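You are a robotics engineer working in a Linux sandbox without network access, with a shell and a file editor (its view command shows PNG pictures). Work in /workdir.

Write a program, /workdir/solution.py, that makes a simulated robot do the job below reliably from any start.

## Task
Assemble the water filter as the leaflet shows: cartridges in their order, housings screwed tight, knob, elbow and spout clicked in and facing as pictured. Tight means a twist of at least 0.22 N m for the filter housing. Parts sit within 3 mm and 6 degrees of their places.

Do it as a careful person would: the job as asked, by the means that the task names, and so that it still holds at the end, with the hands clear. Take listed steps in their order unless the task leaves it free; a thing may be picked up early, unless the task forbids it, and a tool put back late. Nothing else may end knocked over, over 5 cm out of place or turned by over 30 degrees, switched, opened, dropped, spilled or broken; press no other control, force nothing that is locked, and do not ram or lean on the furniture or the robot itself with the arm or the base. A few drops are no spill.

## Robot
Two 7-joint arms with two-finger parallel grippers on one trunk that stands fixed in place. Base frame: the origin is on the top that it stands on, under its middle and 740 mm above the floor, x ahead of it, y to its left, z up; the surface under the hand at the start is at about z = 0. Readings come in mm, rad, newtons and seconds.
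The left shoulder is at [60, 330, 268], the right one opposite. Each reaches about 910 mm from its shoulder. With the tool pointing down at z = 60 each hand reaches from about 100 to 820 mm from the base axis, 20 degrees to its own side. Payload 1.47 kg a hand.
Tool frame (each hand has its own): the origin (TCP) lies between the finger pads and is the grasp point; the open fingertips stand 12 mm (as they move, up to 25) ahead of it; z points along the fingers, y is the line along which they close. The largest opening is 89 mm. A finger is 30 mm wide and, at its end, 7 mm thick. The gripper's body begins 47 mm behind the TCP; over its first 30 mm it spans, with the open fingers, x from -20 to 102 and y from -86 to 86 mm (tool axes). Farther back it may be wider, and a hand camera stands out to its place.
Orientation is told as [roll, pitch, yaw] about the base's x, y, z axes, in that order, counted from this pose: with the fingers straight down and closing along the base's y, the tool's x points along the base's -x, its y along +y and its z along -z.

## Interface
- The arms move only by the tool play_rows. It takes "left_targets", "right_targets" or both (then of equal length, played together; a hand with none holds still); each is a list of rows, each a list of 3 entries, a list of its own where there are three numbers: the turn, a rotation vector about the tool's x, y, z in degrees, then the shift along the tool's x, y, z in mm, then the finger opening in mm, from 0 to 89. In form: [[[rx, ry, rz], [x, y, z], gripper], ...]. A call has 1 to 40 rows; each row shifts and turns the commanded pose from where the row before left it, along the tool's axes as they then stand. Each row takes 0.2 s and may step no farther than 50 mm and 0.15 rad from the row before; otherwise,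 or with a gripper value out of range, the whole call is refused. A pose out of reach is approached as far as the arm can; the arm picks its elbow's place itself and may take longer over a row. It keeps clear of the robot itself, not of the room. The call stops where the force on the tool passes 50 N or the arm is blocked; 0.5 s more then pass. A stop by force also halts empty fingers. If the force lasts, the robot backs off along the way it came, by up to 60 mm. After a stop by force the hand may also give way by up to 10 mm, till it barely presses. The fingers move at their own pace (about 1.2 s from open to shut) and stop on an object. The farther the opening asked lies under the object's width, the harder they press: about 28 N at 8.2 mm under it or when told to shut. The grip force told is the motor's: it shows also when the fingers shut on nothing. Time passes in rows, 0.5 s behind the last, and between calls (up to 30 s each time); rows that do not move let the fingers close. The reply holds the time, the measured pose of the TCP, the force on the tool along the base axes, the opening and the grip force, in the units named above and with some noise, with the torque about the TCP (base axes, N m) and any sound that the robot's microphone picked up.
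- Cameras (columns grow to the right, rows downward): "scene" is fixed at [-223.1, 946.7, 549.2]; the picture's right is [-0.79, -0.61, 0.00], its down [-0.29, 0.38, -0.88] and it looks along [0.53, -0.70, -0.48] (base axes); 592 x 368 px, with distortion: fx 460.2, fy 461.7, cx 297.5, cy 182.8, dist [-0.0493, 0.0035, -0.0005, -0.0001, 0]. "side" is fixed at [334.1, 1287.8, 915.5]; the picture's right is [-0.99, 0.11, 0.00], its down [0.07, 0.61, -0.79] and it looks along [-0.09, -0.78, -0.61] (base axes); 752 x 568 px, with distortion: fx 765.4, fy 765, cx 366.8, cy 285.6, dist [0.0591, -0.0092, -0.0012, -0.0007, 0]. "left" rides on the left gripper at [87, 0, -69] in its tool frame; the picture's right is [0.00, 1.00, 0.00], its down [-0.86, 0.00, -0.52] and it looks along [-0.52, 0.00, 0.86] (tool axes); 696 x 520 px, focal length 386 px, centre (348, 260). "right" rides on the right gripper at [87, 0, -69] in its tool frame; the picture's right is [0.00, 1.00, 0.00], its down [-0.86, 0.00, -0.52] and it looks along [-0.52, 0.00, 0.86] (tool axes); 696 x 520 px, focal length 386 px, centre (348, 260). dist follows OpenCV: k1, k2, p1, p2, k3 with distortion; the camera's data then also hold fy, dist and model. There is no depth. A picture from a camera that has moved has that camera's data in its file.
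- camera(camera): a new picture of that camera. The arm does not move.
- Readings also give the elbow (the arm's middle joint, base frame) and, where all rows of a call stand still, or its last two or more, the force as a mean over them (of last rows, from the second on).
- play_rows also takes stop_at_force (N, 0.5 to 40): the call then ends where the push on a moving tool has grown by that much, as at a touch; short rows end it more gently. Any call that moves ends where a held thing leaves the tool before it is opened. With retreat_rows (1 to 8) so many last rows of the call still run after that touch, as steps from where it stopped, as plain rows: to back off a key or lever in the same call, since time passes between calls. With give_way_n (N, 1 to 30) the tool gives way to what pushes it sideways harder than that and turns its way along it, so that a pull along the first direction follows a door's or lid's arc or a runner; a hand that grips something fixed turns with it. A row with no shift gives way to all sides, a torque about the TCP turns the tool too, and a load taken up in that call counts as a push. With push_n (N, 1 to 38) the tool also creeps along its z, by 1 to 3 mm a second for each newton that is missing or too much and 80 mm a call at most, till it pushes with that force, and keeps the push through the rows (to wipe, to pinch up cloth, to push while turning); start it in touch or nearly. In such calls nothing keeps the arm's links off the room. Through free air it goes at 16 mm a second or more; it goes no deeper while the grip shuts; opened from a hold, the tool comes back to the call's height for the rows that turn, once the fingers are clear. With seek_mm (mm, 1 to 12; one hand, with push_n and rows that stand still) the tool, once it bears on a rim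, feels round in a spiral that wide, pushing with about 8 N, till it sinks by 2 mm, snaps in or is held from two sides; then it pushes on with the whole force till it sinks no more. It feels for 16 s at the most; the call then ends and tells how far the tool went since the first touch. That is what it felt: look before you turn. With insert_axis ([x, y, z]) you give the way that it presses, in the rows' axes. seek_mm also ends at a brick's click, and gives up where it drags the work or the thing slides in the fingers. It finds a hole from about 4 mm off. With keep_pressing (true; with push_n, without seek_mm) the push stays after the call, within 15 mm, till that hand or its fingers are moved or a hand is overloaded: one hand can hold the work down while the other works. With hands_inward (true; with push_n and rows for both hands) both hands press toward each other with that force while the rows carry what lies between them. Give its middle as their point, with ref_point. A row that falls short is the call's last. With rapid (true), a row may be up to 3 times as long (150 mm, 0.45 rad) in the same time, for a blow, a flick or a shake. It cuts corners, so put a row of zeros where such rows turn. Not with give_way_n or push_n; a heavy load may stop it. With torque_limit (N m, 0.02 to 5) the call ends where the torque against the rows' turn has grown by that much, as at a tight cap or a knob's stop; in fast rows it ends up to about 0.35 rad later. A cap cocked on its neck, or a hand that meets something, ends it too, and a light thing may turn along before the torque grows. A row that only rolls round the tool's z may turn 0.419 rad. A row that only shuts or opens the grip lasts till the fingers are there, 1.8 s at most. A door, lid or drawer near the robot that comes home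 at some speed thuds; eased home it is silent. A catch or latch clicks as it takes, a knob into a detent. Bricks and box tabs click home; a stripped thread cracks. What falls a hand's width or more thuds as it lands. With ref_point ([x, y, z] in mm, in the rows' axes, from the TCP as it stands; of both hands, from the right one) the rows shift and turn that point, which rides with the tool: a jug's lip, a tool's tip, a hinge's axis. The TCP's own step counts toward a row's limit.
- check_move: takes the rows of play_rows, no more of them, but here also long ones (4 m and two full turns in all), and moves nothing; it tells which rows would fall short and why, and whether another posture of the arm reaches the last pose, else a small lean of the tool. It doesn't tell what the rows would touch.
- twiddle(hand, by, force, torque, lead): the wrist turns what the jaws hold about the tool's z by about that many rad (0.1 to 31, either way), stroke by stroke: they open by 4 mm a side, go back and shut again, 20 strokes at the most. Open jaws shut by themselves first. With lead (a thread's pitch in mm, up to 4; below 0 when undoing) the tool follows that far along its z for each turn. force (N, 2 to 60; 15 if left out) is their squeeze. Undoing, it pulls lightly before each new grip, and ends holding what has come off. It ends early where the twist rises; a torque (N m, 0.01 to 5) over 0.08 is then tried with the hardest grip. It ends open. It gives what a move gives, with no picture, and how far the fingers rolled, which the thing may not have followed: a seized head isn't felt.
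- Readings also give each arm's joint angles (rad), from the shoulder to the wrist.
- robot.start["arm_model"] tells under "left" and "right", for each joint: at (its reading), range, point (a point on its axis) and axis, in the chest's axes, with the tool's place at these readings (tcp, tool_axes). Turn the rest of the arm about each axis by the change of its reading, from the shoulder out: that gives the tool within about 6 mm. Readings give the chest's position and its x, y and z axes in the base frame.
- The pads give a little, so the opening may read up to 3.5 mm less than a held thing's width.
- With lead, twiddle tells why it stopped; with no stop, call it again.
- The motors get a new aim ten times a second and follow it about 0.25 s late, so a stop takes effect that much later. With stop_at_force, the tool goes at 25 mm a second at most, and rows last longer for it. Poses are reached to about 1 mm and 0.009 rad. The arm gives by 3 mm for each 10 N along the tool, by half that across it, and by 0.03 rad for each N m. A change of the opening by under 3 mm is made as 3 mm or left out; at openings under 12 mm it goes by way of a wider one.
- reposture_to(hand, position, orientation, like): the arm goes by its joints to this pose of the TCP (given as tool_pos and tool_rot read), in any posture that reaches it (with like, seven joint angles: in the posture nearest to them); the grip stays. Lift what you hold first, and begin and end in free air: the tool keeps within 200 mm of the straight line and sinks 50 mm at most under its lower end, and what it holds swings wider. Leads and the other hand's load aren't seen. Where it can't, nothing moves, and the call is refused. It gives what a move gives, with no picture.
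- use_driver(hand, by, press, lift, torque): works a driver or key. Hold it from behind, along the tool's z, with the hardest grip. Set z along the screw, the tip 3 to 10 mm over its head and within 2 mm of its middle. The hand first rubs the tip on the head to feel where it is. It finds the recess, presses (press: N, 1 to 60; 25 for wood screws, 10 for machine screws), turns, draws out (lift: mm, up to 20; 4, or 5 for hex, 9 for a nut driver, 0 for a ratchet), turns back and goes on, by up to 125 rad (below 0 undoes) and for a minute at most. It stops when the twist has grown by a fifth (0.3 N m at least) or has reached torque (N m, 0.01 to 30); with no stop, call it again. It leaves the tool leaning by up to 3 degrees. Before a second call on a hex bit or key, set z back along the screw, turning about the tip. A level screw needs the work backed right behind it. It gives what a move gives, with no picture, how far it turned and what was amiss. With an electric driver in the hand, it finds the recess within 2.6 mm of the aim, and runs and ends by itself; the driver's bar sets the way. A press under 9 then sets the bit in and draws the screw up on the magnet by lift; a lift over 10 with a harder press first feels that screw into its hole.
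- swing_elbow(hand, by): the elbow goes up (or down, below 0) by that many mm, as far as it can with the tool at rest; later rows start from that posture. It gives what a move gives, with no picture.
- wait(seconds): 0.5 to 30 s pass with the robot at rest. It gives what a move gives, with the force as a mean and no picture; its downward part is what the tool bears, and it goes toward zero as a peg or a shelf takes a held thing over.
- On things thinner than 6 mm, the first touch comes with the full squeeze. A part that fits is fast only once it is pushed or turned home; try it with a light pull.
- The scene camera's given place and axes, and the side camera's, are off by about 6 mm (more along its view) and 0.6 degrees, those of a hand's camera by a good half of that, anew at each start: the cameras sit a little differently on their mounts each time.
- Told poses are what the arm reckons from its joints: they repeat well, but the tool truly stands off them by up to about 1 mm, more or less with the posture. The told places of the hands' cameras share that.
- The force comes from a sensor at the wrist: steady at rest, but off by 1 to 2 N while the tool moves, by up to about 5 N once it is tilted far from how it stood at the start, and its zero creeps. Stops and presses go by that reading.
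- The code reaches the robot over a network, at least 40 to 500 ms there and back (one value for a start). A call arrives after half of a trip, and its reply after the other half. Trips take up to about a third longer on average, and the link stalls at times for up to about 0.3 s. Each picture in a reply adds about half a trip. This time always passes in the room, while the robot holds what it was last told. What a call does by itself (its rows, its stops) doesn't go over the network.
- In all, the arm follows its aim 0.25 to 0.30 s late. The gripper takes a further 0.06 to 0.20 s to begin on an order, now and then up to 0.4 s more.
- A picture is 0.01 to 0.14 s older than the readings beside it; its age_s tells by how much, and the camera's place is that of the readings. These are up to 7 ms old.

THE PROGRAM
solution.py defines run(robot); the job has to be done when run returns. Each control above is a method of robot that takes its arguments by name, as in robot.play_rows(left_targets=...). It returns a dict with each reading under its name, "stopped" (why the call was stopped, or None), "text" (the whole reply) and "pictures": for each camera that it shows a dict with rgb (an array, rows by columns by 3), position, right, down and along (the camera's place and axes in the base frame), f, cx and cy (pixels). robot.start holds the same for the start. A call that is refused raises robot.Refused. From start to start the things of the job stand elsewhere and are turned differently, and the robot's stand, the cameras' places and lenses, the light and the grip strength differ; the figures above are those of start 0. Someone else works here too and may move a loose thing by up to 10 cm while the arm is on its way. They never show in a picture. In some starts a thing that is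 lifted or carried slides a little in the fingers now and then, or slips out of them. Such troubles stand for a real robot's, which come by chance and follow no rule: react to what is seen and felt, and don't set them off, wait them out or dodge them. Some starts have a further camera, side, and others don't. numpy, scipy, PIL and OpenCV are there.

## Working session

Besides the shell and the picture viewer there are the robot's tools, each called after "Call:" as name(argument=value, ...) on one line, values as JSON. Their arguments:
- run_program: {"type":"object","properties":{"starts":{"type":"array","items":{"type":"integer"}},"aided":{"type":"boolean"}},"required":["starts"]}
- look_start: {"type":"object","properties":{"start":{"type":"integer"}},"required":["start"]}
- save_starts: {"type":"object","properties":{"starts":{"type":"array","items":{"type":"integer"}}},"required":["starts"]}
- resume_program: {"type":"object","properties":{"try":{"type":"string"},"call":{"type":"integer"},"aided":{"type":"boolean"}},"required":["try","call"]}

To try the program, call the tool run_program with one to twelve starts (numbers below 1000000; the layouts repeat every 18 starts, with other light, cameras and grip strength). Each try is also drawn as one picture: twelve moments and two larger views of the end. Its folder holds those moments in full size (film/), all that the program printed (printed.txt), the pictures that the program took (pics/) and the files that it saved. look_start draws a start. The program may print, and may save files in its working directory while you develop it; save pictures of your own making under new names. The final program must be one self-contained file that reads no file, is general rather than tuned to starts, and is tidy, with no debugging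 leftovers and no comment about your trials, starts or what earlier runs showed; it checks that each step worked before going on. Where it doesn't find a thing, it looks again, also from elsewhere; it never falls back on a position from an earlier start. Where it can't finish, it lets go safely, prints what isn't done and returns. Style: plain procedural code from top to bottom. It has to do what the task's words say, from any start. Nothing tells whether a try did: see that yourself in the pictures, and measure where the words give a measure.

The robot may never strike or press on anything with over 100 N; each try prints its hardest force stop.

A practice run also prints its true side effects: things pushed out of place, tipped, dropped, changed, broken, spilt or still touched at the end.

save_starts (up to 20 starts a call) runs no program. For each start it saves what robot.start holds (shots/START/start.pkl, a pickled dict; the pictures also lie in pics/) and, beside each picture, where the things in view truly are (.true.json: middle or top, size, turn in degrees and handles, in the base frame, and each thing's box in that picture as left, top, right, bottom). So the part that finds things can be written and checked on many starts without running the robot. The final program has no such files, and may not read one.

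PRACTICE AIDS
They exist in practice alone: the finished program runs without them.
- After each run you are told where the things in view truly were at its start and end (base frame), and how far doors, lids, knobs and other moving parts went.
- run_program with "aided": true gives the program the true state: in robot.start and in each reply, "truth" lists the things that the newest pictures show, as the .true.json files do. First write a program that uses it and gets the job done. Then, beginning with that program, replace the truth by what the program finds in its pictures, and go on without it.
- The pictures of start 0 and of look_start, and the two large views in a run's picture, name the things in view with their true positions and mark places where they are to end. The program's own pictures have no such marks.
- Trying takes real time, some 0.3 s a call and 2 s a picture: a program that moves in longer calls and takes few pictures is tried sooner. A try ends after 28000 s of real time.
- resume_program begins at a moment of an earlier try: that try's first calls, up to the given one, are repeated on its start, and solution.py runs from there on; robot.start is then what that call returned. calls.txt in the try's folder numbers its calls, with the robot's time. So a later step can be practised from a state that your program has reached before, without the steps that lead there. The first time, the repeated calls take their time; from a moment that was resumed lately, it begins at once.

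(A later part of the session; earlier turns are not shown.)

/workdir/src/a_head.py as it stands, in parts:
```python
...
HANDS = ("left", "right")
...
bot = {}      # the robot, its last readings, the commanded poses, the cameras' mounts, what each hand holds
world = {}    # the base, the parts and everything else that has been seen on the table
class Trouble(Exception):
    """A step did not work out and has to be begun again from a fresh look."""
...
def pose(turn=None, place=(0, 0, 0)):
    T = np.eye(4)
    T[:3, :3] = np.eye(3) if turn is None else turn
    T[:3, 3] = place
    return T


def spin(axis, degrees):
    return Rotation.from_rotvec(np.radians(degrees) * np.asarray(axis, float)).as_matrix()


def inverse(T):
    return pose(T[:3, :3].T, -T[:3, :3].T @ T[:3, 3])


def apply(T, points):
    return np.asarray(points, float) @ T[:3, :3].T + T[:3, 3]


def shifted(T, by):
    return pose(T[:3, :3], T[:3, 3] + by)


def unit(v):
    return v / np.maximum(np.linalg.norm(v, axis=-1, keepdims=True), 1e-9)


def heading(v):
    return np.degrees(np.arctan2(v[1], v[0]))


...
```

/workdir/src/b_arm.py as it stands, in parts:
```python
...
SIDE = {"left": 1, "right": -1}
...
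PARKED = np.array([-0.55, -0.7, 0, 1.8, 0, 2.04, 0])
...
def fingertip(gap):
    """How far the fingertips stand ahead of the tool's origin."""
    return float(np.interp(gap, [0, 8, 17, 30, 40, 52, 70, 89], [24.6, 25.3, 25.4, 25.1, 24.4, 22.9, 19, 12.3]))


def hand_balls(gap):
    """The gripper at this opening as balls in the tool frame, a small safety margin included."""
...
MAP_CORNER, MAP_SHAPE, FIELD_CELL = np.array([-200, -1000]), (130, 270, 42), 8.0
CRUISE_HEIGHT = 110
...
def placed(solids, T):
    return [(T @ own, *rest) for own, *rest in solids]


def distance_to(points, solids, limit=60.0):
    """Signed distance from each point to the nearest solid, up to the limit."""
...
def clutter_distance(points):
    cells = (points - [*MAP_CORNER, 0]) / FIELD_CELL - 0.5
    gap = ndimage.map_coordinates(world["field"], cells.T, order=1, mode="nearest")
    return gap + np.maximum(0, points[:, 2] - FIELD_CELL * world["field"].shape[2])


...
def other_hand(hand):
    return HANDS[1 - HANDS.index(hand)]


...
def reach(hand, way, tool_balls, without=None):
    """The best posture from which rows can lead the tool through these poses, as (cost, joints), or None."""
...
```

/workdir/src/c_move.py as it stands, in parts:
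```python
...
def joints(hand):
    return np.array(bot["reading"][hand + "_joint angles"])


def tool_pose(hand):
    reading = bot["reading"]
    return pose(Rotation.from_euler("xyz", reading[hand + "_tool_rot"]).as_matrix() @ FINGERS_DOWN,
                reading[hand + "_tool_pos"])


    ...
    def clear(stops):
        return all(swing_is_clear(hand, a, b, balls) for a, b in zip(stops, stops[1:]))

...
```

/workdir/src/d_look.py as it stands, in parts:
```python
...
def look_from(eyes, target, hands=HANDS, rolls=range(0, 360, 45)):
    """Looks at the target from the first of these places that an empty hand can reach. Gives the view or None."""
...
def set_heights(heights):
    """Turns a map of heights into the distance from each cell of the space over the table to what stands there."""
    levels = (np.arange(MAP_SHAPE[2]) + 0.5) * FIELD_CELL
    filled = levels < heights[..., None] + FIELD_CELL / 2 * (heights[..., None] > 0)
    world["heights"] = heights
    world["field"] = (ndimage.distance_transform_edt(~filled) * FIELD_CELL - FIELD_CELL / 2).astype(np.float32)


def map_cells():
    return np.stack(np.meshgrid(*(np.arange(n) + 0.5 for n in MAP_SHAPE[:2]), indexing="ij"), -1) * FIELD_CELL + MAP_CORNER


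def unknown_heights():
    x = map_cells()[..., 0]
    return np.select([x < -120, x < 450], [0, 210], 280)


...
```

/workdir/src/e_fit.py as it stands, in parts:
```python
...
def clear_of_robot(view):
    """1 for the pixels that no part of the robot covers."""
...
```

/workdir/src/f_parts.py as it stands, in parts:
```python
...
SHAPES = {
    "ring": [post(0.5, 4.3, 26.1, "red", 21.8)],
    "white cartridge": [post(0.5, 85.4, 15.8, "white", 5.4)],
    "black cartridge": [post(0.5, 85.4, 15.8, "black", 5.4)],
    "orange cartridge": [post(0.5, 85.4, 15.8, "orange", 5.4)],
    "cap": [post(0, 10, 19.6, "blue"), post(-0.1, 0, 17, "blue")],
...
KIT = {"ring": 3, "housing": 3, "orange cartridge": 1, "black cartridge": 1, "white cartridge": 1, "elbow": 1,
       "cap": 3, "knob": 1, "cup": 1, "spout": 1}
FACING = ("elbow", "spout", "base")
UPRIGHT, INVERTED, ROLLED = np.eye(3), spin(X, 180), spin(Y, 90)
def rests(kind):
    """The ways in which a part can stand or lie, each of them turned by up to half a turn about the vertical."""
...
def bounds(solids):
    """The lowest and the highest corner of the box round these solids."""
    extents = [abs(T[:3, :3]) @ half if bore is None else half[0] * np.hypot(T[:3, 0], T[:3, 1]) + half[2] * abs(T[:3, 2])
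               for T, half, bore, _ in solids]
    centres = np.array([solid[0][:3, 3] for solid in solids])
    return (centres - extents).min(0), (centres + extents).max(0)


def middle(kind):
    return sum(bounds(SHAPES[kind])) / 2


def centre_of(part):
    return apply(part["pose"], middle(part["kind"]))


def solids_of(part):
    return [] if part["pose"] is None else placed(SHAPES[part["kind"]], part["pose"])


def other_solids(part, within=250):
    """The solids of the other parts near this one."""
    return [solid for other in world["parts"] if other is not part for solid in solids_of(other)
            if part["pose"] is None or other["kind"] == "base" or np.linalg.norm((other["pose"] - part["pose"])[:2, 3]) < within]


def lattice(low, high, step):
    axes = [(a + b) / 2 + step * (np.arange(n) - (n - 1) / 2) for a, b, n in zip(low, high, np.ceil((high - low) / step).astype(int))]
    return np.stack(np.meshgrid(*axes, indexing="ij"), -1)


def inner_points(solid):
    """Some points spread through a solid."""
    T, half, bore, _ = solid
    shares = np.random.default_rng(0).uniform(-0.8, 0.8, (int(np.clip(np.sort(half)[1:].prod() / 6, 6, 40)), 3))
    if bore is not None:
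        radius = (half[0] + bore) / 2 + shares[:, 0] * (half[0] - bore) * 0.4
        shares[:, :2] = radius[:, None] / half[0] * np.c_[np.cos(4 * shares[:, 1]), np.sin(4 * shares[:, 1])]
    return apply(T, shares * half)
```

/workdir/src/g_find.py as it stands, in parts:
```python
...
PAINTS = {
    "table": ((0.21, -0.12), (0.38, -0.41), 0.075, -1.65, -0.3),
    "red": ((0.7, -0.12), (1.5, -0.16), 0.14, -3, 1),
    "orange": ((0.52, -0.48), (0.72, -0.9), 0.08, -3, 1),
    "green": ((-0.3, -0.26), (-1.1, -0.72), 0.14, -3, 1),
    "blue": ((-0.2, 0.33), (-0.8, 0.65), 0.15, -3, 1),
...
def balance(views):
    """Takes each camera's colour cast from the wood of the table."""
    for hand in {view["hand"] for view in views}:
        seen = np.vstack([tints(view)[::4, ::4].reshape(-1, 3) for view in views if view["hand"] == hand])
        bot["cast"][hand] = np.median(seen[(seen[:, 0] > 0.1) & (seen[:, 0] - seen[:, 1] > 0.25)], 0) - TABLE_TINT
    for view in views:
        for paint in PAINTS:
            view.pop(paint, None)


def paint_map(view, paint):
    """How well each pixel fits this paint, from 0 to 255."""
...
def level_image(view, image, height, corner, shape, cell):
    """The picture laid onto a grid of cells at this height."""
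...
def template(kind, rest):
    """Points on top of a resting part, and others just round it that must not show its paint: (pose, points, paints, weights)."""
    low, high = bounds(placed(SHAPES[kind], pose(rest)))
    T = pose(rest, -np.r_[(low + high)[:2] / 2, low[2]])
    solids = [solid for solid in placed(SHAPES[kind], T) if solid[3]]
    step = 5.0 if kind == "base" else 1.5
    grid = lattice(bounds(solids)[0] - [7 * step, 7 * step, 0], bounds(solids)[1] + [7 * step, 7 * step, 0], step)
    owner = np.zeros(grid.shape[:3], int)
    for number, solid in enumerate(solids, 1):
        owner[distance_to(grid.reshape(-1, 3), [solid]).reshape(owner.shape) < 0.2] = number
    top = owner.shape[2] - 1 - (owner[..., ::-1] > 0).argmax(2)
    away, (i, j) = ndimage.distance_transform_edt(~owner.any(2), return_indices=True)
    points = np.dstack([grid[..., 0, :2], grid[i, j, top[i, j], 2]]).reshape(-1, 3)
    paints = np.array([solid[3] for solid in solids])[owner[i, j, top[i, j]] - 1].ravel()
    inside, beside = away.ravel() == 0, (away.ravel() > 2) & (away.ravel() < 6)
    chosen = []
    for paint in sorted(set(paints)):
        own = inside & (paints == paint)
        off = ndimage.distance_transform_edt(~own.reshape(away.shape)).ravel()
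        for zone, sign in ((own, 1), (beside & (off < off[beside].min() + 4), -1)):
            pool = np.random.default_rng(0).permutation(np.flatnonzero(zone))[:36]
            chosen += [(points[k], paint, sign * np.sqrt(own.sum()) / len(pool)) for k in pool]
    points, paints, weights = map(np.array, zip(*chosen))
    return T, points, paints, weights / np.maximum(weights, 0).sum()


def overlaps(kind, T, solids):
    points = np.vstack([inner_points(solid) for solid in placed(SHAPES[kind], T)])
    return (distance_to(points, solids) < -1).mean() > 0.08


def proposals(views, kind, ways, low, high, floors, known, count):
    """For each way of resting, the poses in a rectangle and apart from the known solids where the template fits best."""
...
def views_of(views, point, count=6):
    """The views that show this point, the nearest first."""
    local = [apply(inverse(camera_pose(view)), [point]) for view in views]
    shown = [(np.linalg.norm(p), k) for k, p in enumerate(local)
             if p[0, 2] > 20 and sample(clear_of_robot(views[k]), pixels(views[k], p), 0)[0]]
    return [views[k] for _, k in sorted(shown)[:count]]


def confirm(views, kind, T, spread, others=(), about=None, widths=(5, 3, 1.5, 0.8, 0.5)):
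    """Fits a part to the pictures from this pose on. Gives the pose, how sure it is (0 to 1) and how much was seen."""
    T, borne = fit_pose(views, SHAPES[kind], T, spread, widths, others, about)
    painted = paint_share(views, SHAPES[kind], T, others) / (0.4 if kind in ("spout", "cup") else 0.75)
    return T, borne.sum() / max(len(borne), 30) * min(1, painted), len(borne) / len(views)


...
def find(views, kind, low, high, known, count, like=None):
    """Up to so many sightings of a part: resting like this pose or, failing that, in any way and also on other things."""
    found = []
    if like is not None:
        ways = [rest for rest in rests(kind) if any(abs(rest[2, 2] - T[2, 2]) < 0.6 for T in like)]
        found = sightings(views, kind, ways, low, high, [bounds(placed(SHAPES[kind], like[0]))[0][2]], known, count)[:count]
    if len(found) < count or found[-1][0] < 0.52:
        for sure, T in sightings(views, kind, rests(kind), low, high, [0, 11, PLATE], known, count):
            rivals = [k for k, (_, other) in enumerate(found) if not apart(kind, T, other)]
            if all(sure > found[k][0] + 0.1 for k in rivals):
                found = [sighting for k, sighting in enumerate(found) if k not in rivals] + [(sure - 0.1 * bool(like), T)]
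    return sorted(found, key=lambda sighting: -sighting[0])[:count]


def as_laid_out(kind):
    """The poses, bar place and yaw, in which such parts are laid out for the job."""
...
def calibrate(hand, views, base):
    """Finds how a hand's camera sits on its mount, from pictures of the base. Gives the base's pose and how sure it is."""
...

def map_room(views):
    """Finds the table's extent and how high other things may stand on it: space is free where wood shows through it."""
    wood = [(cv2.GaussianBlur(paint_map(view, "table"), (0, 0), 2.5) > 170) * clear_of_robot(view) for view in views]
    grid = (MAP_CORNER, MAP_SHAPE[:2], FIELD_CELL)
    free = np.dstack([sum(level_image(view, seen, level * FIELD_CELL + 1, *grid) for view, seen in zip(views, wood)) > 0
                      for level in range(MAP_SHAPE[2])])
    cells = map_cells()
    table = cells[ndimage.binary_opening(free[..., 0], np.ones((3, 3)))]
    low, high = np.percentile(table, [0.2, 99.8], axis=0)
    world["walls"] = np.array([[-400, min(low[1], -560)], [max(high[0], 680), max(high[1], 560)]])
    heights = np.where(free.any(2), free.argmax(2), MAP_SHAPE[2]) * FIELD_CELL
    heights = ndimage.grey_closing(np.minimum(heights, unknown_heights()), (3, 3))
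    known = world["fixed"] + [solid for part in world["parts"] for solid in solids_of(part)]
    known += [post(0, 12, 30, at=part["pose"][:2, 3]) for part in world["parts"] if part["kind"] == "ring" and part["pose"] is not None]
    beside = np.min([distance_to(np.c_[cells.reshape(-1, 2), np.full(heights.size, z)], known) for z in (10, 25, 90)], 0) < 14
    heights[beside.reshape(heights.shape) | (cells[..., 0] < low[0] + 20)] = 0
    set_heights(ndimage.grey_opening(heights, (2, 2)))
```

```bash
cd /workdir && python - <<'E'
s=open('src/g_find.py').read()
s=s.replace('''    top = owner.shape[2] - 1 - (owner[..., ::-1] > 0).argmax(2)
''','''    top = owner.shape[2] - 1 - (owner[..., ::-1] > 0).argmax(2)
    level = top if kind != "cup" else np.where(owner.any(2), owner.shape[2] - 1 - 2 * (abs(rest[2, 2]) > 0.5), top)
''') if 0 else s
s=s.replace('''    points = np.dstack([grid[..., 0, :2], grid[i, j, top[i, j], 2]]).reshape(-1, 3)
''','''    heights = grid[i, j, top[i, j], 2]
    points = np.dstack([grid[..., 0, :2], ndimage.grey_closing(heights, 31) if kind == "cup" else heights]).reshape(-1, 3)
''')
s=s.replace('''    return sorted(found, key=lambda sighting: -sighting[0])[:count]


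def as_laid_out''','''    return sorted((sighting for sighting in found if sighting[0] > 0.3), key=lambda sighting: -sighting[0])[:count]


def as_laid_out''')
old=s[s.index("def map_room"):]
new='''def free_of_things(views, height):
    """The map's cells at this height through which a picture shows the table's wood."""
    for view in views:
        if "wood" not in view:
            view["wood"] = (cv2.GaussianBlur(paint_map(view, "table"), (0, 0), 2.5) > 170) * clear_of_robot(view)
    return sum(level_image(view, view["wood"], height, MAP_CORNER, MAP_SHAPE[:2], FIELD_CELL) for view in views) > 0


def map_table(views):
    """Keeps the arms within the table as far as it has been seen, for it may end at a wall. Gives its near edge."""
    low, high = np.percentile(map_cells()[ndimage.binary_opening(free_of_things(views, 0), np.ones((3, 3)))], [0.2, 99.8], axis=0)
    world["walls"] = np.array([np.minimum(world["walls"][0], low), np.maximum(world["walls"][1], high)])
    return low[0]


def map_clutter(views):
    """Finds how high other things than the parts may stand on the table."""
    free = np.dstack([free_of_things(views, level * FIELD_CELL + 1) for level in range(MAP_SHAPE[2])])
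    heights = np.where(free.any(2), free.argmax(2), MAP_SHAPE[2]) * FIELD_CELL
    heights = ndimage.grey_closing(np.minimum(heights, unknown_heights()), (3, 3))
    heights[map_cells()[..., 0] < map_table(views) + 20] = 0
    world["heights"] = heights
    strike_from_clutter(world["fixed"] + [solid for part in world["parts"] for solid in solids_of(part)])


def strike_from_clutter(solids):
    cells, heights = map_cells().reshape(-1, 2), world["heights"].copy()
    filled = [(T, half, bore and 0, paint) for T, half, bore, paint in solids]
    beside = np.min([distance_to(np.c_[cells, np.full(len(cells), z)], filled) for z in (10, 25, 90)], 0) < 14
    heights[beside.reshape(heights.shape)] = 0
    set_heights(ndimage.grey_opening(heights, (2, 2)))


'''
s=s.replace(old,new)
s=s.replace('''        for paint in PAINTS:
            view.pop(paint, None)''','''        for known in [*PAINTS, "wood"]:
            view.pop(known, None)''')
open('src/g_find.py','w').write(s)
s=open('src/f_parts.py').read()
s=s.replace('''def inner_points(solid):''','''def load_balls(kind, in_hand):
    """Balls in the tool frame that cover a part in the hand."""
    balls = []
    for T, half, _, _ in placed(SHAPES[kind], in_hand):
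        count = int(np.ceil(half[2] / half[0] * 1.5))
        for along in (np.arange(count) + 0.5) / count * 2 - 1:
            balls.append([*apply(T, along * half[2] * Z), np.hypot(half[0], half[2] / count)])
    return np.array(balls)


def inner_points(solid):''')
open('src/f_parts.py','w').write(s)
E
cat > src/h_survey.py <<'E'
# ---------------------------------------------------------------- surveying the table

EYE_HEIGHT = 430


def look_down(x, y, hands=HANDS):
    """A picture straight down on a spot, or as near to it as a hand can get. Gives a list of one view or none."""
    spots = [np.array([x, y]) + share * np.array([370 - x, 0.3 * (world["middle"] - y)]) for share in (0, 0.25, 0.5)]
    view = look_from([np.r_[spot, EYE_HEIGHT] for spot in spots], [x, y, 0], hands)
    return [view] if view else []


def find_base(views):
    fits = []
    for T in proposals(views, "base", rests("base"), np.array([100, -600]), np.array([620, 700]), [0], world["fixed"], 2):
        near = views_of(views, T[:3, 3], 1)
        if near:
            fits.append(confirm(near, "base", T, [8, 8, 6, 1, 1, 3], widths=(12, 8, 5, 3, 2, 1.5)))
    T, sure, _ = max(fits, key=lambda fit: fit[1], default=(None, 0, 0))
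    return pose(spin(Z, heading(T[:3, 0])), [*T[:2, 3], 0]) if sure > 0.5 else None


def survey_spots(base):
    """The spots to look down on, for each hand those on its side, from the middle outward."""
    spots = [(base[0, 3] + x, base[1, 3] + y) for y in (135, -135, 400, -400) for x in (-150, 90, 330)]
    return {hand: sorted((spot for spot in spots if (spot[1] > 0) == (hand == "left")),
                         key=lambda spot: (round(abs(spot[1]) / 20), abs(spot[0] - 370))) for hand in HANDS}


def survey():
    """Finds the base, learns how the cameras sit, finds the parts and maps what else stands about."""
    views, base = [], None
    world["middle"] = 0
    for spots in (((370, -130), (370, 130), (370, 390)), ((370, -390), (520, -130), (520, 260), (220, 130), (370, 600))):
        for x, y in spots:
            views += look_down(x, y, [HANDS[int(y < 0)]])
        balance(views)
        map_table(views)
        base = find_base(views)
        if base is not None:
            break
    else:
        raise Trouble("the filter base is nowhere to be seen")
    world["middle"] = base[1, 3]
    for hand, spots in survey_spots(base).items():
        for x, y in spots:
            if all(np.hypot(*(view["told"][:2, 3] - [x, y])) > 70 for view in views):
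                views += look_down(x, y, [hand])
                map_table(views)
        for roll, height in ((0, 340), (90, 380), (180, 340), (270, 380)):
            eyes = [base[:3, 3] + [x, SIDE[hand] * y, height] for x, y in ((0, 0), (0, 80), (60, 80), (0, 160), (0, 240), (-60, 300))]
            views += filter(None, [look_from(eyes, base[:3, 3] + 40 * Z, [hand], [roll, roll + 20, roll - 20])])
    balance(views)
    for hand in HANDS:
        fitted, sure = calibrate(hand, views, base)
        if sure < 0.5:
            raise Trouble(f"the {hand} hand's pictures do not agree on the base")
        base = fitted
    for view in views:
        view.pop("unmasked", None)
    world["base"] = {"kind": "base", "pose": base, "seat": np.eye(4)}
    world["parts"] = [world["base"]]
    for kind, count in KIT.items():
        known = [solid for part in world["parts"] for solid in solids_of(part)]
        found = find(views, kind, base[:2, 3] - [330, 520], base[:2, 3] + [330, 520], known, count, as_laid_out(kind))
        poses = [T for sure, T in found if sure > 0.4]
        world["parts"] += [{"kind": kind, "pose": T, "seat": None, "last": None} for T in poses + [None] * (count - len(poses))]
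    map_clutter(views)


def lose(part, last):
    part.update(pose=None, seat=None, last=np.array(last[:2]))


def clutter_height(place):
    return ndimage.map_coordinates(world["heights"], ((place[:2] - MAP_CORNER) / FIELD_CELL - 0.5)[:, None], order=0, mode="nearest")[0]


def spot_part(part, views, low, high, least):
    """Looks for a lost part in these pictures. What stands where other things were mapped counts for less."""
    found = find(views, part["kind"], low, high, other_solids(part), 3) if views else []
    mapped = part["last"] is not None
    sure, T = max(((sure - 0.2 * (mapped and clutter_height(apply(T, middle(part["kind"]))) > 40), T) for sure, T in found),
                  key=lambda sighting: sighting[0], default=(0, None))
    if sure > least:
        part["pose"] = T
        if not mapped:
            strike_from_clutter(solids_of(part))
    return sure > least


def search(part):
    """Looks for a lost part round where it was last, and then over the whole table."""
    views = []
    if part["last"] is not None:
        for off in ((70, 0), (-50, 80), (-50, -80)):
            views += look_down(*(part["last"] + off))
        if spot_part(part, views, part["last"] - 220, part["last"] + 220, 0.52):
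            return True
    base = world["base"]["pose"]
    for hand, spots in survey_spots(base).items():
        for x, y in spots:
            views += look_down(x + world["chance"].uniform(-40, 40), y + world["chance"].uniform(-40, 40), [hand])
    return spot_part(part, views, np.array([-120, base[1, 3] - 750]), np.array([world["walls"][1, 0], base[1, 3] + 750]), 0.38)


def refit_base(views):
    """Finds the base anew as these pictures show it; the parts on it go along."""
    base = world["base"]
    others = other_solids(base) + held_solids()
    T, sure, _ = confirm(views, "base", base["pose"], [1.5, 1.5, 0.25, 0.03, 0.03, 0.3], others, widths=(3, 2, 1.2, 0.8, 0.5))
    if sure < 0.35:
        T, sure, _ = confirm(views, "base", base["pose"], [10, 10, 0.25, 0.03, 0.03, 4], others, widths=(12, 8, 5, 3, 1.5, 0.8))
    if sure < 0.35:
        world["base in doubt"] = True
        raise Trouble("the base is not where it was")
    move_base(T)


def move_base(T):
    change = pose(spin(Z, heading(T[:3, 0])), [*T[:2, 3], np.clip(T[2, 3], -1.5, 1.5)]) @ inverse(world["base"]["pose"])
    for part in world["parts"]:
        if part["seat"] is not None:
            part["pose"] = change @ part["pose"]


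def held_solids():
    return [solid for hand, part in bot["held"].items() if part for solid in placed(SHAPES[part["kind"]], tool_pose(hand) @ part["in_hand"])]


E
cat > src/i_plan.py <<'E'
# ---------------------------------------------------------------- planning grips and moves

# Where a part is taken: the grip's middle, the line along which the fingers close, the width there,
# and how far the fingertips should reach past that middle.
CARTRIDGE_GRIPS = [((0, 0, 68), Y, 31.6, 13)]
GRIPS = {
    "ring": [((0, 21, 2.4), Y, 10.3, 2.4)],
    "white cartridge": CARTRIDGE_GRIPS, "black cartridge": CARTRIDGE_GRIPS, "orange cartridge": CARTRIDGE_GRIPS,
    "cap": [((0, 0, 6.5), Y, 39.2, 5)],
    "housing": [((0, 0, 84), Y, 51.2, 14)],
    "knob": [((0, 0, 12), Y, 25.8, 8)],
    "cup": [((0, 0, 15), Y, 44, 7)],
    "elbow": [((8.7, 0, 16), side * X, 34.6, 9) for side in (1, -1)] + [((4, 0, 16), side * Y, 17, 10) for side in (1, -1)],
    "spout": [((8, 0, 138), side * Y, 10.2, 16) for side in (1, -1)] + [((0, 0, 75), side * X, 10.2, 4) for side in (1, -1)]}
# The level on a part that the fingers have to stay above when it is put in its place.
LIP = {"cup": 6, "elbow": 1.5, "white cartridge": 20, "black cartridge": 20, "orange cartridge": 20}
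PAD_OFFSETS = np.array(list(product(np.arange(-12, 12.1, 1.5), np.arange(2, 17, 0.5))))


def lowest(kind, T):
    return bounds(placed(SHAPES[kind], T))[0][2]


def alike(kind, T):
    """The poses in which a round part looks the same as in this one, the first with its y level."""
    if kind in FACING:
        return [T]
    level = np.cross(Z, T[:3, 2]) if abs(T[2, 2]) < 0.9999 else Y
    T = pose(np.c_[np.cross(unit(level), T[:3, 2]), unit(level), T[:3, 2]], T[:3, 3])
    ends = [T] + [T @ pose(INVERTED, 2 * middle(kind))] * (kind == "ring" or "cartridge" in kind)
    return [end @ pose(spin(Z, roll)) for end in ends for roll in range(0, 360, 15)]


def turned_round(T, about):
    return [pose(spin(Z, yaw), about) @ pose(None, -np.asarray(about)) @ T for yaw in range(0, 360, 15)]


def grip_in(kind, grip, turn, floors):
    """The tool's pose in the part's axes for this grip and turn, with the fingers' corners above each floor.

    A floor is (its upward direction in the part's axes, its level). Also gives what the grip lacks; None if there is none.
    """
    centre, _, width, depth = grip
    tips = centre + np.c_[-PAD_OFFSETS[:, 0], 0 * PAD_OFFSETS[:, 0], PAD_OFFSETS[:, 1]] @ turn.T
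    lack = (PAD_OFFSETS[:, 0] / 12) ** 2 + 3 * (1 - PAD_OFFSETS[:, 1] / depth) ** 2
    for up, level in floors if kind != "ring" else ():
        lack[tips @ up - 15 * abs(turn[:, 0] @ up) - (width / 2 + 12) * abs(turn[:, 1] @ up) < level + 1.3] = np.inf
    best = lack.argmin()
    return (pose(turn, tips[best] - fingertip(width) * turn[:, 2]), lack[best]) if np.isfinite(lack[best]) else None


def way_at(kind, T, in_hand, rise):
    """The tool's poses for a part resting in this pose: drawn back, gripping, and with the part lifted clear."""
    tool = T @ inverse(in_hand)
    return [shifted(tool, 120 * unit(0.6 * Z - tool[:3, 2])), tool, shifted(tool, rise * Z)]


def rise_from(part, T):
    """How far the part has to go up from this pose to be above all that stands near."""
    near = [bounds([solid])[1][2] for solid in other_solids(part) if np.linalg.norm((solid[0] - T)[:2, 3]) < 110]
    return max(45, max([CRUISE_HEIGHT + 10] + [top + 20 for top in near]) - lowest(part["kind"], T))


def best_way(hand, part, poses, in_hand, gap, taking, rise):
    """Of these poses of the part, the one where the hand can best take or leave it: (cost, joints, way, pose) or None."""
    kind, now, best = part["kind"], part["pose"], None
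    balls = hand_balls(gap)
    for T in poses:
        way = way_at(kind, T, in_hand, rise)[::1 if taking else -1]
        if abs(way[1][2, 1]) < 0.2 and way[1][2, 2] < 0.1:
            part["pose"] = T
            found = reach(hand, way, balls)
            if found and (best is None or found[0] < best[0]):
                best = (*found, way, T)
    part["pose"] = now
    return best


def openings(kind, width):
    """How wide the fingers are opened to take a part, and to let go of it."""
    return (22, 15) if kind == "ring" else (width + 14, width + 9)


def plan_move(part, targets, lean, lip=0, then=None):
    """The best way to take a part and leave it in one of these poses, which all stand alike; None if there is none.

    The hand may lean by so many degrees there. Taking it from there has to be possible for the hands in then.
    """
    kind, sources = part["kind"], alike(part["kind"], part["pose"])
    floor, options = lowest(kind, part["pose"]), []
    for grip, angle in product(GRIPS[kind], range(-180, 180, 15)):
        ahead = spin(grip[1], angle) @ -Z
        turn = np.c_[np.cross(grip[1], ahead), grip[1], ahead]
        level = [T for T in sources if abs(T[2, :3] @ grip[1]) < 0.2 and T[2, :3] @ ahead < 0.1]
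        leans = [np.degrees(np.arccos(np.clip(-T[2, :3] @ ahead, -1, 1))) for T in level[:1] + targets[:1]]
        if level and leans[1] < lean + 2 and abs(targets[0][2, :3] @ grip[1]) < 0.2 and (kind != "ring" or leans[0] < 25):
            found = grip_in(kind, grip, turn, [(level[0][2, :3], floor - level[0][2, 3]),
                                               (targets[0][2, :3], lip or lowest(kind, targets[0]) - targets[0][2, 3])])
            if found:
                options.append((found[1] + sum((angle / 45) ** 2 for angle in leans) / 2 + leans[1] / 15 * (lean < 60),
                                grip[2], inverse(found[0]), level))
    best, rises = None, [rise_from(part, T) for T in (part["pose"], targets[0])]
    for number, (cost, width, in_hand, level) in enumerate(sorted(options, key=lambda option: option[0])):
        for hand in HANDS:
            total = cost + (abs(joints(other_hand(hand)) - PARKED).max() > 0.15) * 0.5
            if best and (total + 1.5 > best["cost"] or number > best["number"] + 3):
                continue
            take = best_way(hand, part, level, in_hand, openings(kind, width)[0], True, rises[0])
            leave = take and best_way(hand, part, targets, in_hand, openings(kind, width)[1], False, rises[1])
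            if leave and (best is None or total + take[0] + leave[0] < best["cost"]):
                best = {"cost": total + take[0] + leave[0], "number": best["number"] if best else number, "hand": hand,
                        "width": width, "in_hand": in_hand, "take": take, "leave": leave}
    return best


def free_spots(part):
    """Places on the table with room all round, the roomiest and nearest first."""
    base = world["base"]["pose"][:2, 3]
    spots = lattice(np.r_[90, base[1] - 520], np.r_[base[0] + 300, base[1] + 520], 20).reshape(-1, 2)
    solids = world["fixed"] + [solid for other in world["parts"] if other is not part for solid in solids_of(other)]
    room = np.min([np.minimum(distance_to(points, solids, 110.0), clutter_distance(points))
                   for points in (np.c_[spots, np.full(len(spots), z)] for z in (10, 90))], 0)
    here = centre_of(part)[:2] if part["pose"] is not None else base
    cost = np.linalg.norm(spots - here, axis=1) / 12 + np.linalg.norm(spots - base, axis=1) / 20 - room
    cost += world["chance"].uniform(0, 15, len(spots))
    chosen = []
    for k in np.argsort(cost):
        if room[k] > (60 if part["kind"] in ("housing", "spout") else 42) and all(np.linalg.norm(spots[k] - spot) > 90 for spot in chosen):
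            chosen.append(spots[k])
    return chosen[:8]


def resting_at(kind, turn, spot):
    """The poses of a part that rests on this spot of the table like this, at any yaw."""
    T = pose(turn, np.r_[spot, 0] - turn @ middle(kind) * [1, 1, 0])
    T = shifted(T, -lowest(kind, T) * Z)
    return turned_round(T, np.r_[spot, 0])


def lies_under(part):
    """The loose parts that lie on this one or lean over it."""
    return [other for other in world["parts"] if other is not part and other["pose"] is not None and other["seat"] is None
            and any(overlaps(part["kind"], shifted(part["pose"], up * Z), solids_of(other)) for up in (6, 12, 25, 50))
            and centre_of(other)[2] > centre_of(part)[2]]


E
```

```text
(no output)
```

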